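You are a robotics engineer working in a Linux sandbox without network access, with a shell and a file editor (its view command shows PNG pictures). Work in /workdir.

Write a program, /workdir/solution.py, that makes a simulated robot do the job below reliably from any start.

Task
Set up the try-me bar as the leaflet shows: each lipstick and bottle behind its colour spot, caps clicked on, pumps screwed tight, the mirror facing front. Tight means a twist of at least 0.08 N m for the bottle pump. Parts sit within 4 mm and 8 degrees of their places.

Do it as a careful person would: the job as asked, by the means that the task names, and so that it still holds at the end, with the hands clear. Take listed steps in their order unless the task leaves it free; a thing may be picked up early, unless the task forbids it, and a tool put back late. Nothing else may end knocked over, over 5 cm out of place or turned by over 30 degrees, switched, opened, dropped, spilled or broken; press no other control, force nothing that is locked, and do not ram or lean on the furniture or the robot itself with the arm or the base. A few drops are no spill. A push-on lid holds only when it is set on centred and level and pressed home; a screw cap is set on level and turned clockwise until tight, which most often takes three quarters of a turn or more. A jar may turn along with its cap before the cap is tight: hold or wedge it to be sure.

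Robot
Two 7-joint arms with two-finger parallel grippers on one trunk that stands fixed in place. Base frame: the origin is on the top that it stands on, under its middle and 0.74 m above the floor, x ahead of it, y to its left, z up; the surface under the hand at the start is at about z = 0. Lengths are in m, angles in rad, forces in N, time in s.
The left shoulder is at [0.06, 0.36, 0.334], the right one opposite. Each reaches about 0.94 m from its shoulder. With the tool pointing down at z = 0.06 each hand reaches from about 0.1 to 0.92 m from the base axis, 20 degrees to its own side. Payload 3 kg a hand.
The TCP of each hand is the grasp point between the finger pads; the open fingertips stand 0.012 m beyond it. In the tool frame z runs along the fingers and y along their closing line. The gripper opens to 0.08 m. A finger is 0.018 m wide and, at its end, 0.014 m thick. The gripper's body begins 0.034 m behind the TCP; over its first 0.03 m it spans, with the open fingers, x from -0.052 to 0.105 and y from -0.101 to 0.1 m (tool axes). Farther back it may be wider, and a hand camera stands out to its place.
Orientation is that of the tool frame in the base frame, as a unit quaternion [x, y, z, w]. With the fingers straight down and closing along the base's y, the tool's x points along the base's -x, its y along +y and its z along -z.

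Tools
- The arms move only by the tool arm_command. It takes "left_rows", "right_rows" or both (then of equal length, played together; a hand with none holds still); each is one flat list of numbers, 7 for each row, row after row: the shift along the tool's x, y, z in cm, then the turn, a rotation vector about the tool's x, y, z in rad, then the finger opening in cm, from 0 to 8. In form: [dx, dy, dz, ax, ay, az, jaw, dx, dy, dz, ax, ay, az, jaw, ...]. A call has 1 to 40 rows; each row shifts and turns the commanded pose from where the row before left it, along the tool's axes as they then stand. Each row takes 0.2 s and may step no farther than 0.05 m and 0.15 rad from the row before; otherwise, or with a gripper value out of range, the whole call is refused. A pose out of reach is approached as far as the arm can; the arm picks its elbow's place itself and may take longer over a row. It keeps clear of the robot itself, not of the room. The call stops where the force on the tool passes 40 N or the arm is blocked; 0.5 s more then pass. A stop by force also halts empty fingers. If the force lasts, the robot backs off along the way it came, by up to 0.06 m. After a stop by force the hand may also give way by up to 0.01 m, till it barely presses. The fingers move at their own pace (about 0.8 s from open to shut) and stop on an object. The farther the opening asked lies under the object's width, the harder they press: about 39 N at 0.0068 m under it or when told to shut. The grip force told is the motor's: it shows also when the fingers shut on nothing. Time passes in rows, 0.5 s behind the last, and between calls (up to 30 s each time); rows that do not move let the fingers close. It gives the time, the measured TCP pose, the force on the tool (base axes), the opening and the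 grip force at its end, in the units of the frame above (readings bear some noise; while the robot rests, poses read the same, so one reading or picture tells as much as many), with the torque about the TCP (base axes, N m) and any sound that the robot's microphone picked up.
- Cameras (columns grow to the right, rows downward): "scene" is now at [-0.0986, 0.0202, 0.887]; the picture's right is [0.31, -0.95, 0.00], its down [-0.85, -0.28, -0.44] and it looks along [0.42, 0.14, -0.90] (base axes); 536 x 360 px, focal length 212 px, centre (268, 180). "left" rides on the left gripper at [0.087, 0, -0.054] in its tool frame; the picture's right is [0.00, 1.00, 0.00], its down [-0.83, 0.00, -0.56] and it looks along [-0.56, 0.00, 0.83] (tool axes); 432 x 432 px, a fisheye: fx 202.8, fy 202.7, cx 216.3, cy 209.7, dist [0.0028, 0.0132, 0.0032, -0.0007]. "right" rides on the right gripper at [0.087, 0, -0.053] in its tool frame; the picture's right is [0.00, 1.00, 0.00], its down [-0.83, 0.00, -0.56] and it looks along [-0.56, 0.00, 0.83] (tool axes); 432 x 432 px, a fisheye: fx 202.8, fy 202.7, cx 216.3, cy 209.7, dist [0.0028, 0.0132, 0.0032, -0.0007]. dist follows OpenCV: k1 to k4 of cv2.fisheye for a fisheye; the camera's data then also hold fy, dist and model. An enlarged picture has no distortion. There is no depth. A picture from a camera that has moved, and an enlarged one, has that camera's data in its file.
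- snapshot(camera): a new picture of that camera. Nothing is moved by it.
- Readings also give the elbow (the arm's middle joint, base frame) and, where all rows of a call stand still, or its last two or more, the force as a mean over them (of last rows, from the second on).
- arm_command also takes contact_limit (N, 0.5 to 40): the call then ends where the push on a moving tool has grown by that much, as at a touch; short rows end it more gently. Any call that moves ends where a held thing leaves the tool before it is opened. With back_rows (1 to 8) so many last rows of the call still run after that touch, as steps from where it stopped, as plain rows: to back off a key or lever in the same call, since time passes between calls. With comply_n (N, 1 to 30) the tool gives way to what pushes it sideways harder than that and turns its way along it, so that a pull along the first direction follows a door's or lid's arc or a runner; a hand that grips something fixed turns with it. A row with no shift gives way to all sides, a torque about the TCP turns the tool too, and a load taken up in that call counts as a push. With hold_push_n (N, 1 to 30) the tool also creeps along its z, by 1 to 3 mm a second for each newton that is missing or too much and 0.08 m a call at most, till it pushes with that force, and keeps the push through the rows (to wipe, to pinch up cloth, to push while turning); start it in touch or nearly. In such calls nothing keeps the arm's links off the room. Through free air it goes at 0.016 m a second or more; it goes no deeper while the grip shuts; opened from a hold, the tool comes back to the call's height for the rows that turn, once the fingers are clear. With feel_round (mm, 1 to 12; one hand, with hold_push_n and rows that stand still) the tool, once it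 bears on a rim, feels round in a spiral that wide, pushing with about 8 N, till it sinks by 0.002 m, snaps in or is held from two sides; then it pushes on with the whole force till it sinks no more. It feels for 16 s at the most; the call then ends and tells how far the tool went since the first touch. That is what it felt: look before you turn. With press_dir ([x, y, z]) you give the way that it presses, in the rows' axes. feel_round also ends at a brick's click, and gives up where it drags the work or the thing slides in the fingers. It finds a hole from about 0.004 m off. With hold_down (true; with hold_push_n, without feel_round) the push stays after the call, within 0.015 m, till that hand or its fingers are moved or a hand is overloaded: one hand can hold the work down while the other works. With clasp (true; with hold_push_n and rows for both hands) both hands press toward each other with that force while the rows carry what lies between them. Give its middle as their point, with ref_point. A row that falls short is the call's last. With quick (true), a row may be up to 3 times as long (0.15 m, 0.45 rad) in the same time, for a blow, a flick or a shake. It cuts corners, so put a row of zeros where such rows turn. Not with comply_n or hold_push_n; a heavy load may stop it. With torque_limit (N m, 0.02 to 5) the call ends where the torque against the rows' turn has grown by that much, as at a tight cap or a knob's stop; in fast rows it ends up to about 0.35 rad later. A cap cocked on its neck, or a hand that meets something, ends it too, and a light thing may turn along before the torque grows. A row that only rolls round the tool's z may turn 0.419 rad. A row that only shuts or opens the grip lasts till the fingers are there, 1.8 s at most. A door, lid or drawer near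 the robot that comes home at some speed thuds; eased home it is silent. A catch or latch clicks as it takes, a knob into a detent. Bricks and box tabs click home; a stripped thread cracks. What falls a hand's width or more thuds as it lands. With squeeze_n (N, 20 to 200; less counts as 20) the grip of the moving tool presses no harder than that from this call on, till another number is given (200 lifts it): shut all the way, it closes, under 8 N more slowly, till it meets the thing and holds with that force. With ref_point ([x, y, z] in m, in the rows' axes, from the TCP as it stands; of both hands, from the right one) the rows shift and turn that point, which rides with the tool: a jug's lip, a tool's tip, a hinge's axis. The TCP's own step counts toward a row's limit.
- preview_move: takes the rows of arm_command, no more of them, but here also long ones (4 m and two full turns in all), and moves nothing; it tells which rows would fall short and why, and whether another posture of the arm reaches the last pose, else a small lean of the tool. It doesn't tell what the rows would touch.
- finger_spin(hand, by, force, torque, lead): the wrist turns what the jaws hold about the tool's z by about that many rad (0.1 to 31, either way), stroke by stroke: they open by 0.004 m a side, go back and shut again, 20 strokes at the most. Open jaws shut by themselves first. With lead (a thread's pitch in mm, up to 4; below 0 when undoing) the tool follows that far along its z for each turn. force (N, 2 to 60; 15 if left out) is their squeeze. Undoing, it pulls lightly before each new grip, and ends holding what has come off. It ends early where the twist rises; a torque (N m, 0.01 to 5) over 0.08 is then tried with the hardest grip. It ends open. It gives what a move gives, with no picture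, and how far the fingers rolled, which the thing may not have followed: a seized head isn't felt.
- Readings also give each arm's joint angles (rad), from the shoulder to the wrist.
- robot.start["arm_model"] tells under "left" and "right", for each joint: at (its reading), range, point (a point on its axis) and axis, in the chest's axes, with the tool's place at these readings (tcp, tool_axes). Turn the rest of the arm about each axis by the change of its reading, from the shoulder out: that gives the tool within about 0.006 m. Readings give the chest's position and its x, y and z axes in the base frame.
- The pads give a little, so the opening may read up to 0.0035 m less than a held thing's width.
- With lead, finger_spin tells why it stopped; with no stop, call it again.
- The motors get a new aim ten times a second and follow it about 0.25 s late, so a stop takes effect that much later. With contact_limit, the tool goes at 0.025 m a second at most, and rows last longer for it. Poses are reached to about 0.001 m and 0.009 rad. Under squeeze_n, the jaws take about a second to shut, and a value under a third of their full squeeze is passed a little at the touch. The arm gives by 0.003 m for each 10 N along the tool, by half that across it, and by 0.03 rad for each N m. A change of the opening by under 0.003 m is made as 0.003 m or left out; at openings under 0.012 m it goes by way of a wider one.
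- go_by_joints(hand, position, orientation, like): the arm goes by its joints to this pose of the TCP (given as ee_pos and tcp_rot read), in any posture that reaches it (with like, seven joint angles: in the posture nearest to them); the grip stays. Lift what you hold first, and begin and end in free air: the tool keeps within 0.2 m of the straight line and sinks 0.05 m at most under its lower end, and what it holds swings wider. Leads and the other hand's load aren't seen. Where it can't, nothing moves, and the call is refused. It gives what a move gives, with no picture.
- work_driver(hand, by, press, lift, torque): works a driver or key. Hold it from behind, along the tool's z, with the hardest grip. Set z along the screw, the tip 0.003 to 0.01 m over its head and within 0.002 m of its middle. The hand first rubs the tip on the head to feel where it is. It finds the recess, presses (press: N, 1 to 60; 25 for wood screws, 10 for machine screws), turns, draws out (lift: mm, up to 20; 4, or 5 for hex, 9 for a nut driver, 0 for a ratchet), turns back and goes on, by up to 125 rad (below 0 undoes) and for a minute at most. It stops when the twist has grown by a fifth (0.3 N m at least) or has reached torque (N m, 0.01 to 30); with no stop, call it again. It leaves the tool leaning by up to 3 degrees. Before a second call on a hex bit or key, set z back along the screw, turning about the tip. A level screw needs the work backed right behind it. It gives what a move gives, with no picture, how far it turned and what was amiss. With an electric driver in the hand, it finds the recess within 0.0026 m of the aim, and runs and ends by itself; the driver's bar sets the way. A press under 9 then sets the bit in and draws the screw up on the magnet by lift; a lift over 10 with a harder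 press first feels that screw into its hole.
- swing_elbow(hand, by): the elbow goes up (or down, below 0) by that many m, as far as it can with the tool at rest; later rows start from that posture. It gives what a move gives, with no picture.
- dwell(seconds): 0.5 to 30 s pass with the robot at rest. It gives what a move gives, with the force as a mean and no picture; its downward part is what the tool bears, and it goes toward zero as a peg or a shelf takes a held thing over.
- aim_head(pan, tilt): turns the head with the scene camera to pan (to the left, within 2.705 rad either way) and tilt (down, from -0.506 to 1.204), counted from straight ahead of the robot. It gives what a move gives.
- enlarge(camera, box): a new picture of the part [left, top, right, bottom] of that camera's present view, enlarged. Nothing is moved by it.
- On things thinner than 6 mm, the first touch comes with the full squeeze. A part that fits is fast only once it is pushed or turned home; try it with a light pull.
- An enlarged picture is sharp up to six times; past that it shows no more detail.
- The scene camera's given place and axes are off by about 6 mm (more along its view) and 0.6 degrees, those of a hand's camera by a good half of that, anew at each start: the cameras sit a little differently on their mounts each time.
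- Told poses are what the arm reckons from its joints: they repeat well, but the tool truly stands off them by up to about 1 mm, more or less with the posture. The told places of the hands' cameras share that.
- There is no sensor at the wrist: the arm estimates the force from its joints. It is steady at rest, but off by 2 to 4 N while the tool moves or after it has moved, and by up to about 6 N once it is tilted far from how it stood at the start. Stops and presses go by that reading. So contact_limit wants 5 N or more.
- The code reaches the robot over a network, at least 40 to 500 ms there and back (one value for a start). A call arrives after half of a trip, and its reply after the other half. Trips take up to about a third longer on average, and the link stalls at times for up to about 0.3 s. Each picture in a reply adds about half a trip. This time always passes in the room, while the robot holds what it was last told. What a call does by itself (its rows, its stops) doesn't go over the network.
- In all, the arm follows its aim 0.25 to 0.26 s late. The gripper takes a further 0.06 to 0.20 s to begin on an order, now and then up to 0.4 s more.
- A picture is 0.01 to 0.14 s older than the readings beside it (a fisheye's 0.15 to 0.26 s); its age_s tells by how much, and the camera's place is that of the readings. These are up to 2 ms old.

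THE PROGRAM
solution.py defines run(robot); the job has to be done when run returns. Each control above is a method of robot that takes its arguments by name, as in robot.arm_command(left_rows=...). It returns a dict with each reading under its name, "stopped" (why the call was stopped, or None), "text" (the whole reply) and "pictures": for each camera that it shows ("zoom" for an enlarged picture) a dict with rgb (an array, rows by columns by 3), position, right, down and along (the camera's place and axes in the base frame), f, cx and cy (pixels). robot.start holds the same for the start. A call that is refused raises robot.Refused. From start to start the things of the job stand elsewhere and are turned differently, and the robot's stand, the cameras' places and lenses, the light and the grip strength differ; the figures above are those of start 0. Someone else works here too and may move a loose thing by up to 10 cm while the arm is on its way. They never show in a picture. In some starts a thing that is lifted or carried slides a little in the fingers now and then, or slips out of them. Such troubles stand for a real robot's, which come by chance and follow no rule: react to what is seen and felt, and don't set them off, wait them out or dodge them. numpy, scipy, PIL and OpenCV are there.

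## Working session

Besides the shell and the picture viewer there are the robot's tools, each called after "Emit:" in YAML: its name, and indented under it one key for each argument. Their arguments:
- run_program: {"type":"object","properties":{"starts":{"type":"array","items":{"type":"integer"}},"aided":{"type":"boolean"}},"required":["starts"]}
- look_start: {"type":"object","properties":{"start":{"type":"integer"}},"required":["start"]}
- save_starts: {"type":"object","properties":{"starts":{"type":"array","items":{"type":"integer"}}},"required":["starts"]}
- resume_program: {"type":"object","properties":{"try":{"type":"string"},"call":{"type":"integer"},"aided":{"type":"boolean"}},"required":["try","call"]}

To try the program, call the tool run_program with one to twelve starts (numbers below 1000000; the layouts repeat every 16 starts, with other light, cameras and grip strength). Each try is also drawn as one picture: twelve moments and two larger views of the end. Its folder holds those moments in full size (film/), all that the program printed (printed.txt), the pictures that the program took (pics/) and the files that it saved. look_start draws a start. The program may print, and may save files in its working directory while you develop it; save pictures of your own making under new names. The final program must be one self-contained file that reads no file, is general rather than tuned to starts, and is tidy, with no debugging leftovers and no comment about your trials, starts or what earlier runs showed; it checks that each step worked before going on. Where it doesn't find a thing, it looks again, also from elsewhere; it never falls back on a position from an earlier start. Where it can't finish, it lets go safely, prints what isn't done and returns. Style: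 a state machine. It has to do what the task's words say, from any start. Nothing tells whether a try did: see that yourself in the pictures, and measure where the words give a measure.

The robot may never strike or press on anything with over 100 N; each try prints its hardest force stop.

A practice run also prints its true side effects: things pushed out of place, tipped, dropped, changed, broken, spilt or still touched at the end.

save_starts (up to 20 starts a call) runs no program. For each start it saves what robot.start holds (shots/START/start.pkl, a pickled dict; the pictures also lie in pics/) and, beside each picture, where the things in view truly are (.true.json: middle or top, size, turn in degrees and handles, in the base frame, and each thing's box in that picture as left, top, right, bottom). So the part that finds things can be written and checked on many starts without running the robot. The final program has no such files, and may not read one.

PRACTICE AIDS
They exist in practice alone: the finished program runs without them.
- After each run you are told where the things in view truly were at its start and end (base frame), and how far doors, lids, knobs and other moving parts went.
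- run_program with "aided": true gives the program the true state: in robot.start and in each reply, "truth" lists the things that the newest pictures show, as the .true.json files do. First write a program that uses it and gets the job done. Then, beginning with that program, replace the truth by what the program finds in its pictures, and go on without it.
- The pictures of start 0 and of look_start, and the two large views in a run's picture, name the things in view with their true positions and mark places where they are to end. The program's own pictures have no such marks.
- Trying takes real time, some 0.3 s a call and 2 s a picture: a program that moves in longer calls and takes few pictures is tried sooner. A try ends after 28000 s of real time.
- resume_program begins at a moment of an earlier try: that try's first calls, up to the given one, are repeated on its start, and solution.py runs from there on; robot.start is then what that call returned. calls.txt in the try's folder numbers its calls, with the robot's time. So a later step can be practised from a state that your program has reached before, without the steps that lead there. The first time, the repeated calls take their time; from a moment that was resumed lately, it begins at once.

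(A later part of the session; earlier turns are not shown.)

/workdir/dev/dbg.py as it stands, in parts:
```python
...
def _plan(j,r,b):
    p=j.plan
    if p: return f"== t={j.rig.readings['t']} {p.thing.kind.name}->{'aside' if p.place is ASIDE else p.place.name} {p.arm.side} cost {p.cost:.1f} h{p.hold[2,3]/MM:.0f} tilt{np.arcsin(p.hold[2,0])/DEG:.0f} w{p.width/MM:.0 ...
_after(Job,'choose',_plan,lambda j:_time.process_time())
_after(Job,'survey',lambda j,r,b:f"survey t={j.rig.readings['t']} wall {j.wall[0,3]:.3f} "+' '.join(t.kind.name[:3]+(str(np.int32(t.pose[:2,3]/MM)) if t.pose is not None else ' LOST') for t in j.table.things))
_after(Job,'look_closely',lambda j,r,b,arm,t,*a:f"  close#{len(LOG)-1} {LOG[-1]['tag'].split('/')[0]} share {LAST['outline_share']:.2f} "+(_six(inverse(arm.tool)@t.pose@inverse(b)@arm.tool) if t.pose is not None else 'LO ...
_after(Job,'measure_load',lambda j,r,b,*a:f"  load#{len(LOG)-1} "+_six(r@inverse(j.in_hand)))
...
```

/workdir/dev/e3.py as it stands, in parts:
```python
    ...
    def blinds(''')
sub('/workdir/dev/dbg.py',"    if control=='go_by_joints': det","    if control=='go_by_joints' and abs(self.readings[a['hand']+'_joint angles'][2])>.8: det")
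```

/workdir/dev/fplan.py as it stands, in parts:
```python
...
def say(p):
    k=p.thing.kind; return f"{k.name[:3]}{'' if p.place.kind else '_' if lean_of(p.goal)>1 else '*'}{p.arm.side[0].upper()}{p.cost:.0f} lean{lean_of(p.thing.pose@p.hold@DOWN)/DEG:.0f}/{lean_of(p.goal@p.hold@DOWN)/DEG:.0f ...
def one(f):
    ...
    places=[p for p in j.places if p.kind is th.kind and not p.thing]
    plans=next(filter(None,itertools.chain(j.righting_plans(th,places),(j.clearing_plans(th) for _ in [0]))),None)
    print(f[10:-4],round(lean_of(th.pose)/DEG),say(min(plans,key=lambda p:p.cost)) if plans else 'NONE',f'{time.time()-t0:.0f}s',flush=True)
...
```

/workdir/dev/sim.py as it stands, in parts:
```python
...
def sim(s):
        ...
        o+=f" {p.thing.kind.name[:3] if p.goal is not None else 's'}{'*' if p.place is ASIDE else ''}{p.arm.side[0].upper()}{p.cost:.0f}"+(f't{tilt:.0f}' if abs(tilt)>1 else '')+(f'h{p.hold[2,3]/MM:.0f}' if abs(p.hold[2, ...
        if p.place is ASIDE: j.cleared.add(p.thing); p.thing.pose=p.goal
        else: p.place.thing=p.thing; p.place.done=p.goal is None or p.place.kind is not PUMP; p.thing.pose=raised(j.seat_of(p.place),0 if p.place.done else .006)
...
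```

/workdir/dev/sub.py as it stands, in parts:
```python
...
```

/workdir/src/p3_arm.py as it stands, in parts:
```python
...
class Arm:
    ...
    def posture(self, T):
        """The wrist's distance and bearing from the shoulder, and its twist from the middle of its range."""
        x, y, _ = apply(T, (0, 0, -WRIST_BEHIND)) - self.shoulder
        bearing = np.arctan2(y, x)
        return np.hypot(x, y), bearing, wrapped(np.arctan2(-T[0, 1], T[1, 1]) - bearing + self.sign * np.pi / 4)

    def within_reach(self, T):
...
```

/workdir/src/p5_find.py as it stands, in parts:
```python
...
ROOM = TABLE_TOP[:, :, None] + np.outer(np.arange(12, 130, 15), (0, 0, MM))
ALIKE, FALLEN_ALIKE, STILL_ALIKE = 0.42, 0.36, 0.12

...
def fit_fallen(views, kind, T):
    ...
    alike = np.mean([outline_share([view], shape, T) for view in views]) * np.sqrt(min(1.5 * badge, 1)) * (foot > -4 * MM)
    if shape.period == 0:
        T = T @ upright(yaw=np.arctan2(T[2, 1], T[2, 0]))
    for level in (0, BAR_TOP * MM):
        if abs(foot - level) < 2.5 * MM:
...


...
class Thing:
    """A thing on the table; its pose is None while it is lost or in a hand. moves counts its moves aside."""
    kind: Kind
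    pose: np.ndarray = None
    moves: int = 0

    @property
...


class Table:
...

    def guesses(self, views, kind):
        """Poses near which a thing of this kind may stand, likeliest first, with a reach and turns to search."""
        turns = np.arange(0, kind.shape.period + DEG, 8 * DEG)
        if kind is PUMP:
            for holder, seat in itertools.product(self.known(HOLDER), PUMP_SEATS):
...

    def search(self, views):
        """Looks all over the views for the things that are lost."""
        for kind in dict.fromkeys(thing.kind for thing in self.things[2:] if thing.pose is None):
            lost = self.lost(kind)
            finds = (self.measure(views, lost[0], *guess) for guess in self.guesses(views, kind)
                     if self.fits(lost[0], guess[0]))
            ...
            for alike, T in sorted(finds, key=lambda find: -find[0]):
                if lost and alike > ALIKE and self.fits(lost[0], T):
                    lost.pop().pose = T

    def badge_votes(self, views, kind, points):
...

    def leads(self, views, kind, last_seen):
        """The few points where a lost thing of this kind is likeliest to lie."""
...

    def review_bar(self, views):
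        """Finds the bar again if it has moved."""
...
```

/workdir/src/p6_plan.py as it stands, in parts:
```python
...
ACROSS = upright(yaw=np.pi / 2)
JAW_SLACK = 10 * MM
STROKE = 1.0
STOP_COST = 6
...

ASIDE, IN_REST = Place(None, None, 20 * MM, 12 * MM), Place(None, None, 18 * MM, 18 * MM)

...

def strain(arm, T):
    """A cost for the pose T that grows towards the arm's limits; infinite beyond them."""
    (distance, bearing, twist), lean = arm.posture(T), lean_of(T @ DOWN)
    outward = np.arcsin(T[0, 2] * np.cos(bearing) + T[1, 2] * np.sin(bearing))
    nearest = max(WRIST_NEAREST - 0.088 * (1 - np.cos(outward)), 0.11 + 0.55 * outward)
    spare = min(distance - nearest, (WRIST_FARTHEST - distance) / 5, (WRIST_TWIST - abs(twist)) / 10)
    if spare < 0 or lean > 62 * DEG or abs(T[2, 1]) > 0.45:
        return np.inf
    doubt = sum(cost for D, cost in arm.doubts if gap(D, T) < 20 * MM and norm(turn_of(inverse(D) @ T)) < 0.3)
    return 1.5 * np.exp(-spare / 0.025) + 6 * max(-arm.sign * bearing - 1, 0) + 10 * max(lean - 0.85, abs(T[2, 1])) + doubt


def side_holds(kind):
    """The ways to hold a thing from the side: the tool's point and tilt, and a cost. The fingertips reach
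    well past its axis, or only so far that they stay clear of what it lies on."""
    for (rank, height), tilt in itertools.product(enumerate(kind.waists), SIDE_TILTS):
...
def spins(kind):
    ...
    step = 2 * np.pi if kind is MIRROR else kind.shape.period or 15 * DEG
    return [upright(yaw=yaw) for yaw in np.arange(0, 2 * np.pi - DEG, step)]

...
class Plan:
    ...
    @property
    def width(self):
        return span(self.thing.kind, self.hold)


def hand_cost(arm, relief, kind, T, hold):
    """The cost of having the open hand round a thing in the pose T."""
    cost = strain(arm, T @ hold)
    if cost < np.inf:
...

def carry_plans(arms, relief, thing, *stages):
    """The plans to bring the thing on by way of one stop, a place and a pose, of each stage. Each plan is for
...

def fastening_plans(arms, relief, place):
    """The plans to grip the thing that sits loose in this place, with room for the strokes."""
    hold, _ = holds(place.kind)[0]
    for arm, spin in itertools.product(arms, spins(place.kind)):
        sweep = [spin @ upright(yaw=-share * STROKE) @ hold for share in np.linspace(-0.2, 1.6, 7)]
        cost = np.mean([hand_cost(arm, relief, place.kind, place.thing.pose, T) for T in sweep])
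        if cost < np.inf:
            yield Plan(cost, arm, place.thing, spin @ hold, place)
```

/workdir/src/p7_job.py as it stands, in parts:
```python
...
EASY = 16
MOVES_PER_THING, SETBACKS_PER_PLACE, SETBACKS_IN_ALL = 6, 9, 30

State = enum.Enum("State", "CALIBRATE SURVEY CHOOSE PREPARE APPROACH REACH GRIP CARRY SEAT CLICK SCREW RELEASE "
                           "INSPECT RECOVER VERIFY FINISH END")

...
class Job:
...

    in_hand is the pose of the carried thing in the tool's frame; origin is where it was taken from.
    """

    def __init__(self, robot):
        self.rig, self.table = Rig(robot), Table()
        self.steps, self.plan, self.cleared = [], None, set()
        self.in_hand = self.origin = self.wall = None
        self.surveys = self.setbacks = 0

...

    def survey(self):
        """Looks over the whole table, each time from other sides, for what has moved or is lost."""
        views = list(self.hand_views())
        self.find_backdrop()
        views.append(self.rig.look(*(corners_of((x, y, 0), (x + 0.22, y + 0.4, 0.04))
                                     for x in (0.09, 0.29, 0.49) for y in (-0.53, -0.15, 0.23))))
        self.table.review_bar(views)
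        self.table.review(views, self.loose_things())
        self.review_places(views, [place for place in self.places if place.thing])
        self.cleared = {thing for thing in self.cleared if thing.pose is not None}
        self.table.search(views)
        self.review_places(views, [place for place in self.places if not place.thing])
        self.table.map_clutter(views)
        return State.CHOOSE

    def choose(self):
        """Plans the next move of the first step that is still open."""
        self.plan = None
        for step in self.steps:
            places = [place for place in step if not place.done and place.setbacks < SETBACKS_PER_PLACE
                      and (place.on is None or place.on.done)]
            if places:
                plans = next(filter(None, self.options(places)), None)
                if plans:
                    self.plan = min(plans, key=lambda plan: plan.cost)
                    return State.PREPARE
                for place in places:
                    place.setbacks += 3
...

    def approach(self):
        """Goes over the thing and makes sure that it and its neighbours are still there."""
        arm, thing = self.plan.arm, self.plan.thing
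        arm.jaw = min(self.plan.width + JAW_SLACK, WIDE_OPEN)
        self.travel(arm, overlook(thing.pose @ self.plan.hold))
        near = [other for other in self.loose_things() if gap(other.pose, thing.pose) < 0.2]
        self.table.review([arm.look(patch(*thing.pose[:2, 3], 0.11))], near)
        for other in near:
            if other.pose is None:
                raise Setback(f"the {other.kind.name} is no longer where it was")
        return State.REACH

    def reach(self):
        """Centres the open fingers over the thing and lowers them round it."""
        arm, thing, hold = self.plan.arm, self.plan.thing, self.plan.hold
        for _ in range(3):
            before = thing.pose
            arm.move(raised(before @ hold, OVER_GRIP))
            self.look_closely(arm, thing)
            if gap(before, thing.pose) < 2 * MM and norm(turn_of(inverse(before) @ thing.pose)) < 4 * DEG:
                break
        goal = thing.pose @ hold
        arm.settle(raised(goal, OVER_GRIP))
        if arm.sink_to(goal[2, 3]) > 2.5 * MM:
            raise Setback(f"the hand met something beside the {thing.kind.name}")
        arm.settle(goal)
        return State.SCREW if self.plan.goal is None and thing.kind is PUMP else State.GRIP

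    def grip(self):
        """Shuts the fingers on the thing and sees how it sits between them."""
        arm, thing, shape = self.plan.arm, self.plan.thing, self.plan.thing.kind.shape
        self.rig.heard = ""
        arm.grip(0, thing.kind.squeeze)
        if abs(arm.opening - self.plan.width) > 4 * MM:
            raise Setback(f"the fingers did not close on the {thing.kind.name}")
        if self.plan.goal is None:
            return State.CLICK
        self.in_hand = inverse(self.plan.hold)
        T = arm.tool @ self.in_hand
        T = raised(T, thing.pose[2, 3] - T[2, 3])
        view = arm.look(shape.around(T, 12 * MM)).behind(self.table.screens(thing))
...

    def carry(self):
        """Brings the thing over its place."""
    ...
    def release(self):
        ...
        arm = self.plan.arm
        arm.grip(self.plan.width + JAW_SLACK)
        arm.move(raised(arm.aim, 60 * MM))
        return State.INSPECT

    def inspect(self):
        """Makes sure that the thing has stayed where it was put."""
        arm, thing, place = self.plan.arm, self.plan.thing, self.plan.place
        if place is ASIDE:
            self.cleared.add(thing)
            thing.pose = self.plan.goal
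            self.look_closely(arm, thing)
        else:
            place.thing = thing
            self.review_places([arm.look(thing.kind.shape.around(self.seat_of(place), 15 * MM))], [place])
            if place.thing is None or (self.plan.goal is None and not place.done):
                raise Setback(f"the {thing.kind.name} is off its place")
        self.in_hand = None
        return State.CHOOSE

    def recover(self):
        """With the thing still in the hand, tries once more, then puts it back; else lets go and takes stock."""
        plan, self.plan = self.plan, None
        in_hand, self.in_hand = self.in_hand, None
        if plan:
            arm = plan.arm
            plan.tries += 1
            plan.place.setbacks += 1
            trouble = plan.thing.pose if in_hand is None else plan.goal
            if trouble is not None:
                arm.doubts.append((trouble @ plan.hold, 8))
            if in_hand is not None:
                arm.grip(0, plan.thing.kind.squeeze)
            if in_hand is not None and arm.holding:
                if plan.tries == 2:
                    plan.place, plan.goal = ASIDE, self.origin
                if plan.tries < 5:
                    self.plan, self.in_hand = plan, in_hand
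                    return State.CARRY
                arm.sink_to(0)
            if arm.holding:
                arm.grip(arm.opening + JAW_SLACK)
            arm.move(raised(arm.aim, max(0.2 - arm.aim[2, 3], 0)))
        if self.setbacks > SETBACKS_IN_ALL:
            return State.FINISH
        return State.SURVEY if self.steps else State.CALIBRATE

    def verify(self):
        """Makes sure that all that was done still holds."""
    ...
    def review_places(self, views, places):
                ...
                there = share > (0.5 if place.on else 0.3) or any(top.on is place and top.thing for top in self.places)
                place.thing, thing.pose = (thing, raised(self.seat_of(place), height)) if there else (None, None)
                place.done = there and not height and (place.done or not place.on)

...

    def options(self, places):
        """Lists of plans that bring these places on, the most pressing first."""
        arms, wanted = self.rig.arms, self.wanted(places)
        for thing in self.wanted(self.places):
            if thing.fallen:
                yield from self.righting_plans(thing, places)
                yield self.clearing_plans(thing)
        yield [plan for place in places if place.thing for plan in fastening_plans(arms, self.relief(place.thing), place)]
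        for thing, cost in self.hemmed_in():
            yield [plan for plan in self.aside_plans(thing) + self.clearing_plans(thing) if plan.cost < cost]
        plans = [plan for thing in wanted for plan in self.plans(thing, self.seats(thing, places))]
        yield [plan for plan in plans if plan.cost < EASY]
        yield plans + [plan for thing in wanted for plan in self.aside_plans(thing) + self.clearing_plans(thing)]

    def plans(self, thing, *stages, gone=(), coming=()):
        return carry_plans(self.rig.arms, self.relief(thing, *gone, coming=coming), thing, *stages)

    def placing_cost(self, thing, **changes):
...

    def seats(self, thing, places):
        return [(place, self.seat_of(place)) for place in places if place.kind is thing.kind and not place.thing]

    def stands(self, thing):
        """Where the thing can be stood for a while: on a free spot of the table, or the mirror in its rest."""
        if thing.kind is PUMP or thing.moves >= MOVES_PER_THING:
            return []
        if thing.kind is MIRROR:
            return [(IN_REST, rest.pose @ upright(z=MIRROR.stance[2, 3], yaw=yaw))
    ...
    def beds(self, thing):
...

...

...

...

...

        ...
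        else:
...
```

```bash
cd /workdir/dev; cat > ed1.py <<'EOF'
from sub import *
# --- vectorised posture and strain
sub(3,'''        x, y, _ = apply(T, (0, 0, -WRIST_BEHIND)) - self.shoulder
        bearing = np.arctan2(y, x)
        return np.hypot(x, y), bearing, wrapped(np.arctan2(-T[0, 1], T[1, 1]) - bearing + self.sign * np.pi / 4)
''','''        x, y = (T[..., k, 3] - WRIST_BEHIND * T[..., k, 2] - self.shoulder[k] for k in (0, 1))
        bearing, heading = np.arctan2(y, x), np.arctan2(-T[..., 0, 1], T[..., 1, 1])
        return np.hypot(x, y), bearing, wrapped(heading - bearing + self.sign * np.pi / 4)
''')
between(6,'def strain(arm, T):','def side_holds','''def strain(arm, T):
    """A cost for the pose T, or for each of many, that grows towards the arm's limits; infinite beyond them."""
    distance, bearing, twist = arm.posture(T)
    lean, cant = np.arccos(-T[..., 2, 2].clip(-1, 1)), np.abs(T[..., 2, 1])
    outward = np.arcsin((T[..., 0, 2] * np.cos(bearing) + T[..., 1, 2] * np.sin(bearing)).clip(-1, 1))
    nearest = np.maximum(WRIST_NEAREST - 0.088 * (1 - np.cos(outward)), 0.11 + 0.55 * outward)
    spare = np.min([distance - nearest, (WRIST_FARTHEST - distance) / 5, (WRIST_TWIST - np.abs(twist)) / 10], 0)
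    cost = 1.5 * np.exp(-spare / 0.025) + 6 * np.maximum(-arm.sign * bearing - 1, 0) + 10 * np.maximum(lean - 0.85, cant)
    for D, doubt in arm.doubts:
        near = (norm((T - D)[..., :2, 3]) < 20 * MM) & (np.abs(T - D)[..., :3, :3].max((-2, -1)) < 0.25)
        cost = cost + np.where(near, doubt, 0)
    return np.where((spare < 0) | (lean > 62 * DEG) | (cant > 0.45), np.inf, cost)


''')
between(6,'def hand_cost(','def carry_plans','''def hand_costs(arms, relief, poses, opening):
    """The cost of having the hand in each of the poses, for each arm."""
    costs = np.array([strain(arm, poses) for arm in arms])
    for k in np.flatnonzero(costs.min(0) < np.inf):
        crowding = relief.crowding(poses[k], opening)
        costs[:, k] += crowding + 3 * (crowding < np.inf and relief.blinds(poses[k], poses[k, :3, 3] - (0, 0, 24 * MM)))
    return costs


def grasp_costs(arms, relief, kind, T):
    """The cost of having the open hand round a thing in the pose T, for each arm, hold and spin."""
    return np.stack([awkward / 2 + hand_costs(arms, relief, T @ spins(kind) @ hold, span(kind, hold) + JAW_SLACK)
                     for hold, awkward in holds(kind)], 1)


''')
sub(6,"    return [upright(yaw=yaw) for yaw in np.arange(0, 2 * np.pi - DEG, step)]","    return np.array([upright(yaw=yaw) for yaw in np.arange(0, 2 * np.pi - DEG, step)])")
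between(6,'def fastening_plans',None,'''def fastening_plans(arms, relief, place):
    """The plans to grip the thing that sits loose in this place, with room for the strokes."""
    (hold, _), thing = holds(place.kind)[0], place.thing
    sweep = np.array([upright(yaw=-share * STROKE) @ hold for share in np.linspace(-0.2, 1.6, 7)])
    for spin in spins(place.kind):
        costs = hand_costs(arms, relief, thing.pose @ spin @ sweep, place.kind.width + JAW_SLACK).mean(1)
        yield from (Plan(cost, arm, thing, spin @ hold, place) for arm, cost in zip(arms, costs) if cost < np.inf)
''')
# --- things
sub(5,'''    """A thing on the table; its pose is None while it is lost or in a hand. moves counts its moves aside."""
    kind: Kind
    pose: np.ndarray = None
    moves: int = 0
''','''    """A thing on the table. While it is lost or in a hand, its pose is None and trace is its last pose.

    moves counts how often it was moved aside, misses how often it was sought in vain.
    """
    kind: Kind
    pose: np.ndarray = None
    trace: np.ndarray = None
    moves: int = 0
    misses: int = 0

    def lose(self):
        if self.pose is not None:
            self.pose, self.trace = None, self.pose
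''')
sub(5,"ALIKE, FALLEN_ALIKE, STILL_ALIKE = 0.42, 0.36, 0.12","ALIKE_AGAIN, ALIKE, ALIKE_FALLEN, ALIKE_PERHAPS, ALIKE_STILL = 0.52, 0.42, 0.36, 0.28, 0.12")
sub(5,'''                if lost and alike > ALIKE and self.fits(lost[0], T):
                    lost.pop().pose = T
''','''                if lost and alike > ALIKE_PERHAPS and self.fits(lost[0], T):
                    thing = lost.pop()
                    thing.pose = T
                    if alike < (ALIKE if thing.trace is None or kind.badge is None else ALIKE_AGAIN):
                        thing.lose()
''')
sub(5,'''        """Looks all over the views for the things that are lost."""''','''        """Looks all over the views for lost things that stand upright; a doubtful find is only a trace."""''')
between(5,'    def leads(self','    def review_bar','''    def leads(self, views, thing):
        """The few points where a lost thing is likeliest to be."""
        room = TABLE_TOP[:, :, None] + on_axis(*range(4, 85, 6))
        votes = ndimage.gaussian_filter(self.badge_votes(views, thing.kind, room), 0.7)
        traces = [] if thing.trace is None else [apply(thing.trace, thing.kind.shape.middle)]
        for trace in traces:
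            votes /= 1 + (norm((room - trace)[..., :2]) / 0.3) ** 2
        rows, columns = peaks(votes.max(-1), 10, 0.02, 3)
        return [*room[rows, columns, votes[rows, columns].argmax(-1)], *traces]

    def clear_share(self, thing, T):
        """The share of the thing's surface that would lie outside of the other things in the pose T."""
        skin = apply(T, thing.kind.shape.skin(6 * MM))
        return np.all([shape.distance(apply(inverse(at), skin)) > -3 * MM for shape, at in self.screens(thing)], 0).mean()

    def identify(self, views, thing, lead):
        """Takes the pose of a lost thing, whichever way it lies, from close views of the lead."""
        kind, half = thing.kind, norm(thing.kind.shape.high - thing.kind.shape.low)
        ticks = [np.arange(low, high, 2 * MM) for low, high in zip((*lead[:2] - half, 0), (*lead[:2] + half, 0.14))]
        room = np.stack(np.meshgrid(*ticks, indexing="ij"), -1)
        votes, views = self.badge_votes(views, kind, room), [view.behind(self.screens()) for view in views]
        finds = [fit_fallen(views, kind, T) for T in fallen_guesses(views, kind, room, votes, lead)]
        alike, T = max(((alike * self.clear_share(thing, T), T) for alike, T in finds),
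                       key=lambda find: find[0], default=(0, None))
        self.last = alike, T
        if alike > ALIKE_FALLEN:
            thing.pose = T

    def review(self, views, things, least):
        """Loses those of the things that the views should show, but show with less than this likeness."""
        for thing in things:
            showing = self.showing(views, thing, thing.pose)
            if showing and likeness(showing, thing.kind, thing.pose) < least:
                thing.lose()

''')
sub(5,'''    def guesses(self, views, kind):
        """Poses near which a thing of this kind may stand, likeliest first, with a reach and turns to search."""
        turns = np.arange(0, kind.shape.period + DEG, 8 * DEG)
''','''    def guesses(self, views, thing):
        """Poses near which a lost thing may stand, likeliest first, each with a reach and turns to search."""
        kind, turns = thing.kind, np.arange(0, thing.kind.shape.period + DEG, 8 * DEG)
        if kind.paint is None and thing.trace is not None:
            yield thing.trace, 0.11, turns
''')
sub(5,"self.guesses(views, kind)","self.guesses(views, lost[0])")
sub(5,'''    if shape.period == 0:
        T = T @ upright(yaw=np.arctan2(T[2, 1], T[2, 0]))
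''','''    if lean_of(T) < 4 * DEG and not shape.wobbles:
        T = upright(*apply(T, shape.middle), yaw_of(T)) @ pose(-shape.middle)
    elif shape.period == 0:
        T = T @ upright(yaw=np.arctan2(T[2, 1], T[2, 0]))
''')
EOF
python3 ed1.py; grep -h "MOVED" ../runs/0{16,17,18,19,20,21}*/detail.txt | cut -c1-150 | head -30; grep -H "lost what" ../runs/0{11,15,16,17,18,19,20,21}*/printed.txt | cut -c1-120; grep -h -B3 "left the tool" ../runs/*/detail.txt | grep "left the tool" | cut -c1-260
```

```text
  MOVED lipstick cap [ 0.09 -0.09  0.02] tilt 0 from  seen at reach/look_closely 180
  MOVED coral tester lipstick [0.22 0.28 0.04] tilt 0 from [array([0.22, 0.28, 0.04])] seen at seat/measure_load 91
  MOVED ruby tester lipstick [0.36 0.25 0.04] tilt 0 from [array([0.36, 0.25, 0.04])] seen at seat/measure_load 97
  MOVED pecan tester bottle [ 0.32 -0.17  0.04] tilt 0 from [array([ 0.32, -0.18,  0.04])] seen at inspect/look_closely 43
  MOVED pecan tester bottle [ 0.32 -0.17  0.04] tilt 0 from [array([ 0.32, -0.18,  0.04]), array([ 0.32, -0.17,  0.04])] seen at grip/look_closely 62
  MOVED pecan tester bottle [ 0.31 -0.17  0.04] tilt 0 from  seen at seat/measure_load 84
  MOVED pecan tester bottle [ 0.31 -0.17  0.04] tilt 0 from  seen at grip/look_closely 100
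  MOVED ruby tester lipstick [0.45 0.27 0.04] tilt 0 from [array([0.45, 0.27, 0.04])] seen at seat/measure_load 189
  MOVED lipstick cap [0.28 0.2  0.02] tilt 0 from  seen at reach/look_closely 147
  MOVED lipstick cap [ 0.25 -0.03  0.03] tilt 0 from  seen at seat/measure_load 201
  MOVED ruby tester lipstick [0.4  0.37 0.04] tilt 1 from [array([0.38, 0.36, 0.04])] seen at seat/measure_load 148
  MOVED ruby tester lipstick [0.4  0.37 0.04] tilt 0 from [array([0.38, 0.36, 0.04]), array([0.4 , 0.37, 0.04])] seen at inspect/look_closely 149
  MOVED lipstick cap [0.1  0.13 0.02] tilt 0 from  seen at reach/look_closely 167
  MOVED coral tester lipstick [0.29 0.55 0.04] tilt 2 from [array([0.22, 0.28, 0.04])] seen at seat/measure_load 103
  MOVED coral tester lipstick [0.29 0.55 0.04] tilt 0 from [array([0.22, 0.28, 0.04]), array([0.29, 0.55, 0.04])] seen at grip/look_closely 107
  MOVED lipstick cap [0.18 0.07 0.01] tilt 90 from  seen at approach 179
  MOVED lipstick cap [0.11 0.09 0.03] tilt 0 from  seen at seat/measure_load 219
  MOVED lipstick cap [ 0.17 -0.13  0.03] tilt 0 from  seen at seat/measure_load 170
  MOVED lipstick cap [ 0.32 -0.22  0.03] tilt 1 from  seen at seat/measure_load 211
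  MOVED lipstick cap [ 0.2  -0.01  0.03] tilt 0 from  seen at seat/measure_load 179
  MOVED lipstick cap [0.25 0.06 0.03] tilt 0 from  seen at seat/measure_load 227
  MOVED plum tester lipstick [0.36 0.21 0.04] tilt 0 from [array([0.36, 0.21, 0.04])] seen at seat/measure_load 123
  MOVED plum tester lipstick [0.4  0.28 0.04] tilt 0 from [array([0.38, 0.26, 0.04])] seen at grip 92
  MOVED petal tester lipstick [0.37 0.55 0.04] tilt 0 from [array([0.44, 0.16, 0.04])] seen at grip 32
  MOVED swab pot [ 0.41 -0.2   0.02] tilt 90 from [array([ 0.4 , -0.15,  0.04])] seen at grip 117
  MOVED tester mirror [0.46 0.35 0.07] tilt 6 from [array([0.47, 0.36, 0.07])] seen at grip 134
  MOVED coral tester lipstick [0.29 0.55 0.04] tilt 0 from [array([0.22, 0.28, 0.04])] seen at grip 164
  MOVED buff tester bottle [ 0.53 -0.17  0.02] tilt 90 from [array([ 0.44, -0.18,  0.04])] seen at grip 102
  MOVED swab pot [ 0.58 -0.2   0.04] tilt 0 from [array([ 0.56, -0.18,  0.04])] seen at grip 102
  MOVED coral tester lipstick [0.31 0.26 0.04] tilt 0 from [array([0.3 , 0.31, 0.04])] seen at grip 152
../runs/021_start5/printed.txt:carry: the right hand has lost what it held
../runs/021_start5/printed.txt:carry: the left hand has lost what it held
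../runs/021_start6/printed.txt:carry: the left hand has lost what it held
../runs/021_start6/printed.txt:carry: the right hand has lost what it held
../runs/021_start7/printed.txt:carry: the right hand has lost what it held
    t=1424.6 r {} p=[177.2  65.7 135.7] F=[-0.5, -2.3, 1.2] o=0.0/24.5 stopped in row 21 (right hand): the held thing left the tool; the commanded pose is now the measured one ['heard: thud']
PRINT carry: the right arm did not get there (stopped in row 21 (right hand): the held thing left the tool; the commanded pose is now the measured one)
    t=799.5 r {} p=[ 379.9 -103.2  115.1] F=[1.1, -3.1, -0.1] o=9.4/0.0 stopped in row 5 (right hand): the held thing left the tool; the commanded pose is now the measured one 
    t=1161.9 l {} p=[467.4 359.8 239.3] F=[2.1, -1.5, 0.8] o=0.0/25.5 stopped in row 5 (left hand): the held thing left the tool; the commanded pose is now the measured one 
    t=262.3 l {} p=[ 436.9 -178.6  157.1] F=[0.1, 1.2, 1.0] o=0.0/33.2 stopped in row 5 (left hand): the held thing left the tool; the commanded pose is now the measured one 
    t=1161.5 r {} p=[316.1 241.4 148.1] F=[1.7, 1.6, -1.3] o=0.0/29.8 stopped in row 11 (right hand): the held thing left the tool; the commanded pose is now the measured one ['heard: thud']
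    t=923.9 r {} p=[253.1 162.9 120. ] F=[-0.5, -0.5, -0.4] o=0.0/32.5 stopped in row 8 (right hand): the held thing left the tool; the commanded pose is now the measured one 
    t=715.6 l {} p=[316.9 495.9 212.5] F=[1.1, 1.1, -0.8] o=0.0/33.5 stopped in row 4 (left hand): the held thing left the tool; the commanded pose is now the measured one 
    t=248.8 r {} p=[ 386.3 -158.4  119. ] F=[1.1, 1.0, -0.4] o=10.4/0.0 stopped in row 4 (right hand): the held thing left the tool; the commanded pose is now the measured one 
    t=669.8 l {} p=[ 454.6 -299.1  199.1] F=[-0.4, 1.0, 1.6] o=0.0/23.4 stopped in row 6 (left hand): the held thing left the tool; the commanded pose is now the measured one grep: ../runs/019*/detail.txt: No such file or directory
grep: ../runs/020*/detail.txt: No such file or directory
```

```bash
cd /workdir/dev; cat > ed2.py <<'EOF'
from sub import *
sub(6,"ASIDE, IN_REST = Place(None, None, 20 * MM, 12 * MM), Place(None, None, 18 * MM, 18 * MM)",
"""ASIDE = Place(None, None, 20 * MM, 12 * MM)
IN_REST = Place(None, None, 18 * MM, 18 * MM)
DRAGGED = Place(None, None, 0, 0)""")
sub(6,'''    def width(self):
        return span(self.thing.kind, self.hold)
''','''    def width(self):
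        return span(self.thing.kind, self.hold)

    @property
    def opening(self):
        return NEARLY_SHUT if self.place is DRAGGED else min(self.width + JAW_SLACK, WIDE_OPEN)
''')
sub(6,"JAW_SLACK = 10 * MM\n","JAW_SLACK, NEARLY_SHUT = 10 * MM, 1 * MM\nLONGEST_ROLL = 18 * MM\n")
sub(6,'''def fastening_plans(''','''def ways_out(arms, relief, thing):
    """The shifts over the table that would free a thing for the fingers, each with a cost."""
    skin = apply(thing.pose, thing.kind.shape.skin(4 * MM)) + (0, 0, MM)
    skin = skin[relief.layers[relief.cells(skin)][:, 0] < skin[:, 2]]
    for step in circle(0, 0, 0, 8 * MM, 3 * MM)[0] if len(skin) else ():
        for n in itertools.takewhile(lambda n: relief.sunk(skin + n * step)[0] < 0, range(1, 10)):
            cost = np.inf if n % 3 else grasp_costs(arms, relief, thing.kind, pose(n * step) @ thing.pose).min()
            if cost < np.inf:
                yield n * step, cost + n


def dragging_plans(arms, relief, thing):
    """The plans to draw a fallen thing towards free ground under the shut fingertips. One that rolls goes
    half as far as the fingers, and only so far as it stays under them."""
    shape, T = thing.kind.shape, thing.pose
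    own, hand = Relief(apply(T, shape.skin(1.5 * MM))), hand_shape(round(NEARLY_SHUT / MM)).skin(4 * MM)
    sideways = unit(np.cross(T[:3, 2], (0, 0, 1))) * (shape.period == 0 and shape.shows_yaw(T))
    for shift, cost in sorted(ways_out(arms, relief, thing), key=lambda way: way[1])[:6]:
        for turn in spins(POT):
            length = LONGEST_ROLL * (0.6 + 0.4 * abs(turn[:3, 1] @ sideways))
            share = length / max(abs(shift @ sideways), length)
            roll = share * (shift @ sideways) * sideways
            touch = pose(apply(T, shape.solids[0].middle) - roll / 2) @ turn @ DOWN
            tips, rest = (own.sunk(apply(touch, part))[0] for part in (hand[hand[:, 2] > 0], hand[hand[:, 2] < 0]))
            touch, stroke = raised(touch, tips), pose(share * shift + roll)
            costs = hand_costs(arms, relief, np.array([touch, stroke @ touch]), NEARLY_SHUT).sum(1) + cost + 3 / share
            yield from (Plan(total, arm, thing, inverse(T) @ touch, DRAGGED, stroke @ T)
                        for arm, total in zip(arms, costs) if total < np.inf and rest < tips)


def fastening_plans(''')

sub(7,'''State = enum.Enum("State", "CALIBRATE SURVEY CHOOSE PREPARE APPROACH REACH GRIP CARRY SEAT CLICK SCREW RELEASE "
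                           "INSPECT RECOVER VERIFY FINISH END")''','''State = enum.Enum("State", "CALIBRATE SURVEY EXAMINE CHOOSE PREPARE APPROACH REACH DRAG GRIP CARRY SEAT CLICK SCREW "
                           "RELEASE INSPECT RECOVER VERIFY FINISH END")''')
sub(7,'''    in_hand is the pose of the carried thing in the tool's frame; origin is where it was taken from.
''','''    views are those of the last survey; in_hand is the pose of the carried thing in the tool's frame.
''')
sub(7,'''        self.steps, self.plan, self.cleared = [], None, set()
        self.in_hand = self.origin = self.wall = None
''','''        self.steps, self.views = [], []
        self.plan = self.in_hand = self.wall = None
''')
between(7,'    def survey(self):','    def choose(self)','''    def survey(self):
        """Looks over the whole table, each time from other sides, for what has moved or is lost."""
        views = self.views = list(self.hand_views())
        self.find_backdrop()
        views.append(self.rig.look(*(corners_of((x, y, 0), (x + 0.22, y + 0.4, 0.04))
                                     for x in (0.09, 0.29, 0.49) for y in (-0.53, -0.15, 0.23))))
        self.table.review_bar(views)
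        self.table.review(views, self.loose_things(), ALIKE_PERHAPS)
        self.review_places(views, [place for place in self.places if place.thing])
        self.table.search(views)
        self.review_places(views, [place for place in self.places if not place.thing])
        self.table.map_clutter(views)
        return State.EXAMINE

    def examine(self):
        """Looks from close by wherever the survey hints at a thing that is still lost, as it may lie there."""
        lost = [thing for thing in self.table.things if thing.pose is None and thing.kind.badge]
        for thing in (thing for thing in lost if thing.misses < MISSES_PER_THING):
            if not any(self.look_round(thing, lead) for lead in self.table.leads(self.views, thing)):
                thing.misses += 1
        self.table.map_clutter(self.views)
        for thing in lost:
            if thing.pose is None and thing.misses < MISSES_PER_THING / 2:
                raise Setback(f"the {thing.kind.name} is not in sight")
        return State.CHOOSE

''')
sub(7,"MOVES_PER_THING, SETBACKS_PER_PLACE, SETBACKS_IN_ALL = 6, 9, 30","MOVES_PER_THING, MISSES_PER_THING, SETBACKS_PER_PLACE, SETBACKS_IN_ALL = 10, 6, 9, 30")
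between(7,'    def approach(self):','    def carry(self)','''    def approach(self):
        """Makes sure that the thing and its neighbours are still there, and centres the fingers over it."""
        arm, thing, hold = self.plan.arm, self.plan.thing, self.plan.hold
        arm.jaw = self.plan.opening
        self.travel(arm, overlook(thing.pose @ hold))
        near = [other for other in self.loose_things() if gap(other.pose, thing.pose) < 0.2 and not other.fallen]
        self.table.review([arm.look(patch(*thing.pose[:2, 3], 0.11))], near, ALIKE_STILL)
        for other in near:
            if other.pose is None:
                raise Setback(f"the {other.kind.name} is no longer where it was")
        return State.DRAG if self.plan.place is DRAGGED else State.REACH

    def reach(self):
        """Centres the open fingers over the thing and lowers them round it."""
        arm, thing, goal = self.plan.arm, self.plan.thing, self.centre()
        if arm.sink_to(goal[2, 3]) > 2.5 * MM:
            raise Setback(f"the hand met something beside the {thing.kind.name}")
        arm.settle(goal)
        return State.SCREW if self.plan.goal is None and thing.kind is PUMP else State.GRIP

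    def drag(self):
        """Sets the fingertips lightly on a fallen thing and draws it towards free ground."""
        arm, thing = self.plan.arm, self.plan.thing
        stroke, touch = self.plan.goal @ inverse(thing.pose), self.centre()
        if abs(arm.sink_to(touch[2, 3], 8 * MM)) > 6 * MM:
            raise Setback(f"the fingertips did not meet the {thing.kind.name}")
        arm.play(steps_between(arm.aim, stroke @ arm.aim, 2 * MM), hold_push_n=6)
        arm.move(raised(arm.aim, 60 * MM))
        return State.INSPECT

    def grip(self):
        """Shuts the fingers on the thing and sees how it sits between them."""
        arm, thing, shape = self.plan.arm, self.plan.thing, self.plan.thing.kind.shape
        self.rig.heard = ""
        arm.grip(0, thing.kind.squeeze)
        if abs(arm.opening - self.plan.width) > 4 * MM:
            raise Setback(f"the fingers did not close on the {thing.kind.name}")
        if self.plan.goal is None:
            return State.CLICK
        self.in_hand = inverse(self.plan.hold)
        T = arm.tool @ self.in_hand
        T = raised(T, thing.pose[2, 3] - T[2, 3])
        view = arm.look(shape.around(T, 12 * MM)).behind(self.table.screens(thing))
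        T = search_edges([view], shape, [T], spread_over(3.2 * MM, 0.8 * MM), 0.4 * MM)
        thing.pose = fit_edges([view], shape, T, (1, 1, 0, 0, 0, 0))
        self.in_hand = inverse(arm.tool) @ thing.pose
        thing.lose()
        return State.CARRY

''')
sub(7,"Makes sure that the thing and its neighbours are still there, and centres the fingers over it.","Goes over the thing and makes sure that it and its neighbours are still there.")
sub(7,"        arm.grip(self.plan.width + JAW_SLACK)\n","        arm.grip(self.plan.opening)\n")
between(7,'    def inspect(self):','    def verify(self)','''    def inspect(self):
        """Makes sure that the thing has stayed where it was put."""
        arm, thing, place, self.in_hand = self.plan.arm, self.plan.thing, self.plan.place, None
        if place in self.places:
            place.thing = thing
            self.review_places([arm.look(thing.kind.shape.around(self.seat_of(place), 15 * MM))], [place])
            if place.thing is None or (self.plan.goal is None and not place.done):
                raise Setback(f"the {thing.kind.name} is off its place")
            return State.CHOOSE
        thing.pose = self.plan.goal
        thing.moves += 1
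        if not thing.fallen:
            self.look_closely(arm, thing)
        elif not self.look_round(thing, apply(thing.pose, thing.kind.shape.middle)):
            raise Setback(f"the {thing.kind.name} is not where it was put")
        return State.CHOOSE

    def recover(self):
        """With the thing still in the hand, tries once more, then puts it back; else lets go and takes stock."""
        plan, self.plan = self.plan, None
        in_hand, self.in_hand = self.in_hand, None
        if plan:
            arm = plan.arm
            plan.tries += 1
            plan.place.setbacks += 1
            if in_hand is not None:
                arm.grip(0, plan.thing.kind.squeeze)
            if in_hand is not None and arm.holding:
                arm.doubts.append((plan.goal @ plan.hold, 8))
                if plan.tries == 2:
                    plan.place, plan.goal = ASIDE, plan.thing.trace
                if plan.tries < 5:
                    self.plan, self.in_hand = plan, in_hand
                    return State.CARRY
                arm.sink_to(0)
            elif plan.thing.pose is not None:
                arm.doubts.append((plan.thing.pose @ plan.hold, 8))
            if arm.jaw == 0:
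                arm.grip(arm.opening + JAW_SLACK)
            arm.move(raised(arm.aim, max(0.2 - arm.aim[2, 3], 0)))
            arm.grip(WIDE_OPEN)
        if self.setbacks > SETBACKS_IN_ALL:
            return State.FINISH
        return State.SURVEY if self.steps else State.CALIBRATE

''')
sub(7,'''                place.thing, thing.pose = (thing, raised(self.seat_of(place), height)) if there else (None, None)
''','''                thing.lose()
                place.thing, thing.pose = (thing, raised(self.seat_of(place), height)) if there else (None, None)
''')
between(7,'    def options(self','    def plans(self','''    def options(self, places):
        """Lists of plans that bring these places on, the most pressing first."""
        arms, wanted = self.rig.arms, [thing for thing in self.wanted(places) if not thing.fallen]
        fallen = [thing for thing in self.wanted(self.places) if thing.fallen and thing.moves < MOVES_PER_THING]
        for thing in fallen:
            yield from self.righting_plans(thing, places)
        for thing in fallen:
            yield list(dragging_plans(arms, self.relief(thing), thing))
            yield self.clearing_plans(thing, places)
        yield [plan for place in places if place.thing for plan in fastening_plans(arms, self.relief(place.thing), place)]
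        for thing, cost in self.hemmed_in():
            yield [plan for plan in self.aside_plans(thing) + self.clearing_plans(thing) if plan.cost < cost]
        plans = [plan for thing in wanted for plan in self.plans(thing, self.seats(thing, places))]
        yield [plan for plan in plans if plan.cost < EASY]
        yield plans + [plan for thing in wanted for plan in self.aside_plans(thing) + self.clearing_plans(thing)]

''')
sub(7,'''    def seats(self, thing, places):
        return [(place, self.seat_of(place)) for place in places if place.kind is thing.kind and not place.thing]
''','''    def seats(self, thing, places):
        """Those of the places that wait for the thing and have no other thing lying over them, with their poses."""
        def covered(place):
            skin = apply(raised(self.seat_of(place), place.entry), place.kind.shape.skin(6 * MM))
            return any(other.kind.shape.distance(apply(inverse(other.pose), skin)).min() < 0
                       for other in self.loose_things() if other.fallen and other is not thing)

        return [(place, self.seat_of(place)) for place in places
                if place.kind is thing.kind and not place.thing and not covered(place)]
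''')
sub(7,"lying_poses(thing.kind, spot) if thing.moves < MOVES_PER_THING]","lying_poses(thing.kind, spot)]")
between(7,'    def clearing_plans(self','    def hemmed_in','''    def clearing_plans(self, thing, places=()):
        """The plans to put what stands in the way of this thing aside, or in one of the places."""
        near = [other for other in self.wanted(self.places) if other is not thing and gap(other.pose, thing.pose) < 0.14]
        plans = []
        for other in near if thing.fallen or self.placing_cost(thing, gone=near) < np.inf else ():
            then = min(self.placing_cost(thing, gone=[other]), 50 + 300 * gap(other.pose, thing.pose))
            aside = [plan for plan in self.aside_plans(other) if gap(plan.goal, thing.pose) > 0.14]
            plans += [replace(plan, cost=plan.cost + then - EASY / 2)
                      for plan in aside + self.plans(other, self.seats(other, places))]
        return plans

''')
sub(7,'''    def find_backdrop(self):''','''    def look_round(self, thing, lead):
        """Looks from all sides for the thing near the lead. Returns whether it is there."""
        thing.lose()
        views = self.views_round(lead, 0.09 if thing.kind is MIRROR else 0.07)
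        if views:
            self.table.identify(views, thing, lead)
        return thing.pose is not None

    def find_backdrop(self):''')
sub(7,'''    def measure_load(self):''','''    def centre(self):
        """Brings the fingers right over the thing by sight. Returns the tool's pose for the hold."""
        arm, thing, hold = self.plan.arm, self.plan.thing, self.plan.hold
        for _ in range(3):
            before = thing.pose
            arm.move(raised(before @ hold, OVER_GRIP))
            self.look_closely(arm, thing)
            if gap(before, thing.pose) < 2 * MM and norm(turn_of(inverse(before) @ thing.pose)) < 4 * DEG:
                break
        arm.settle(raised(thing.pose @ hold, OVER_GRIP))
        return thing.pose @ hold

    def measure_load(self):''')
sub(7,'''        if place.on:
            mark = place.on.thing
''','''        if place.on or place is IN_REST:
            mark = place.on.thing if place.on else self.table.known(REST)[0]
''')
sub('/workdir/dev/dbg.py',"{'aside' if p.place is ASIDE else p.place.name}","{p.place.name if p.place.kind else 'drag' if p.place is DRAGGED else 'rest' if p.place is IN_REST else 'bed' if lean_of(p.goal)>1 else 'aside'}")
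sub('/workdir/dev/dbg.py',"""cpu {_time.process_time()-b:.1f}\"""","""cpu {_time.process_time()-b:.1f}"+(f" FALLEN {lean_of(p.thing.pose)/DEG:.0f} lean {lean_of(p.thing.pose@p.hold@DOWN)/DEG:.0f}/{lean_of(p.goal@p.hold@DOWN)/DEG:.0f} to {np.round(p.goal[:3,3]/MM)}" if p.goal is not None and p.thing.fallen else '')""")
sub('/workdir/dev/dbg.py',"_after(Job,'look_closely'","""_after(Table,'identify',lambda t,r,b,v,th,lead:f"  round#{len(LOG)-len(v)}+{len(v)} {th.kind.name} lead {np.int32(lead/MM)} like {t.last[0]:.2f} "+('' if t.last[1] is None else f"at {np.round(apply(t.last[1],th.kind.shape.middle)/MM,1)} lean {lean_of(t.last[1])/DEG:.0f} axis {np.round(t.last[1][:3,2],2)} cpu {_time.process_time()-b:.0f}"),lambda *a:_time.process_time())
_after(Job,'look_closely'""")
sub('/workdir/dev/sim.py',"if p.place is ASIDE: j.cleared.add(p.thing); p.thing.pose=p.goal","if not p.place.kind: p.thing.moves+=1; p.thing.pose=p.goal")
sub('/workdir/dev/fplan.py',"plans=next(filter(None,itertools.chain(j.righting_plans(th,places),(j.clearing_plans(th) for _ in [0]))),None)","plans=next(filter(None,itertools.chain(j.righting_plans(th,places),(list(dragging_plans(j.rig.arms,j.relief(th),th)) for _ in [0]),(j.clearing_plans(th) for _ in [0]))),None)")
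sub('/workdir/dev/fplan.py',"{'' if p.place.kind else '_'","{'' if p.place.kind else ' DRAG'+str(np.int32((p.goal-p.thing.pose)[:2,3]/MM)) if p.place is DRAGGED else '_'")
EOF
python3 ed2.py; grep -n "FALLEN_ALIKE\|STILL_ALIKE\|origin\|cleared" ../src/*.py; time python3 fplan.py "*"
```

```text
../src/p1_geom.py:150:    The origin is in the middle of the foot; period is the turn after which it looks the same (0: round).
../src/p5_find.py:132:    """The ways in which a fallen thing may be turned, as poses that put its first badged point at the origin."""
{'pecan bottle': 40, 'buff bottle': 40, 'ruby lipstick': 72, 'coral lipstick': 72, 'petal lipstick': 72, 'plum lipstick': 72, 'pump': 54, 'mirror': 314, 'swab pot': 36, 'cap': 84}
06_s03_bottle 88 buf_L63 lean18/16 h28 w36 2s
06_s04_bottle 89 buf_L63 lean17/16 h28 w36 2s
06_s02_bottle 88 buf_L65 lean18/16 h28 w36 2s
17_226_cap 92 cap*L74 lean0/0 h32 w20 6s
20_214_cap 92 cap_L68 lean14/16 h16 w20 16s
17_206_cap 91 cap DRAG[ 6 23]L32 lean0/0 h20 w20 3s
18_223_cap 92 cap DRAG[ -1 -26]R24 lean0/0 h19 w20 4s
25_303_cap 91 cap_L66 lean1/0 h16 w20 16s
18_243_cap 90 cap DRAG[-22  13]L38 lean0/0 h20 w20 2s
17_137_lipstick 90 pet DRAG[44 18]L26 lean0/0 h18 w20 2s
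24_116_lipstick 90 plu DRAG[47  0]R19 lean0/0 h18 w20 2s
30_170_lipstick 90 rub DRAG[  9 -22]R29 lean0/0 h18 w20 2s
24_141_mirror 80 mir*L70 lean25/58 h98 w70 0s
17_113_mirror 78 NONE 6s
30_151_mirror 101 mir*L24 lean43/58 h98 w6 0s
16_111_cap 92 cap_R58 lean2/0 h32 w20 16s
25_149_mirror 179 NONE 5s
18_144_mirror 101 mir_L67 lean11/0 h66 w70 5s
20_143_mirror 95 mir*L43 lean55/42 h66 w70 0s
30_131_pot 91 swa*R45 lean33/58 h28 w36 2s
19_111_mirror 90 mir DRAG[-24   0]L15 lean0/0 h62 w6 6s
19_091_pot 90 swa_R95 lean48/48 h28 w36 5s
25_129_pot 90 swa_R71 lean16/16 h28 w36 5s
05_s02_pot 90 swa_L59 lean0/0 h48 w36 5s
05_s01_pot 93 swa_L59 lean3/0 h48 w36 5s
16_046_pot 91 swa DRAG[-14 -20]R20 lean0/0 h29 w36 1s
20_123_pot 90 swa DRAG[ 35 -17]L34 lean0/0 h29 w36 1s
24_120_pot 90 swa DRAG[  8 -35]R27 lean0/0 h29 w36 2s
18_120_pot 90 swa_L60 lean0/0 h48 w36 5s
24_052_pump 93 pum DRAG[-23  13]L24 lean0/0 h8 w25 2s
18_100_pump 93 pumL24 lean51/42 h12 w25 1s
17_072_pump 97 pum_L101 lean9/16 h12 w25 4s
17_052_pump 180 pum DRAG[ -9 -22]R21 lean0/0 h-60 w25 3s
20_087_pump 95 pum DRAG[-11 -37]R16 lean0/0 h8 w25 8s
16_072_pump 93 pum DRAG[ 21 -17]R17 lean0/0 h8 w25 3s
16_091_pump 93 cap*R61 lean0/0 h40 w20 20s
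24_096_pump 92 pum DRAG[-12  33]R52 lean0/0 h9 w25 1s
20_068_pump 86 pum DRAG[-30  20]R28 lean0/0 h12 w25 3s
19_072_pump 93 pum DRAG[24 -4]R16 lean0/0 h9 w25 6s
30_072_pump 119 pum DRAG[-38  -3]L15 lean0/0 h-3 w25 6s
19_052_pump 90 pum DRAG[ 5 24]L16 lean0/0 h10 w25 7s
25_071_pump 179 pum DRAG[-16 -16]R16 lean0/0 h-60 w25 7s
real	1m45.543s
user	3m22.001s
sys	0m1.032s
```

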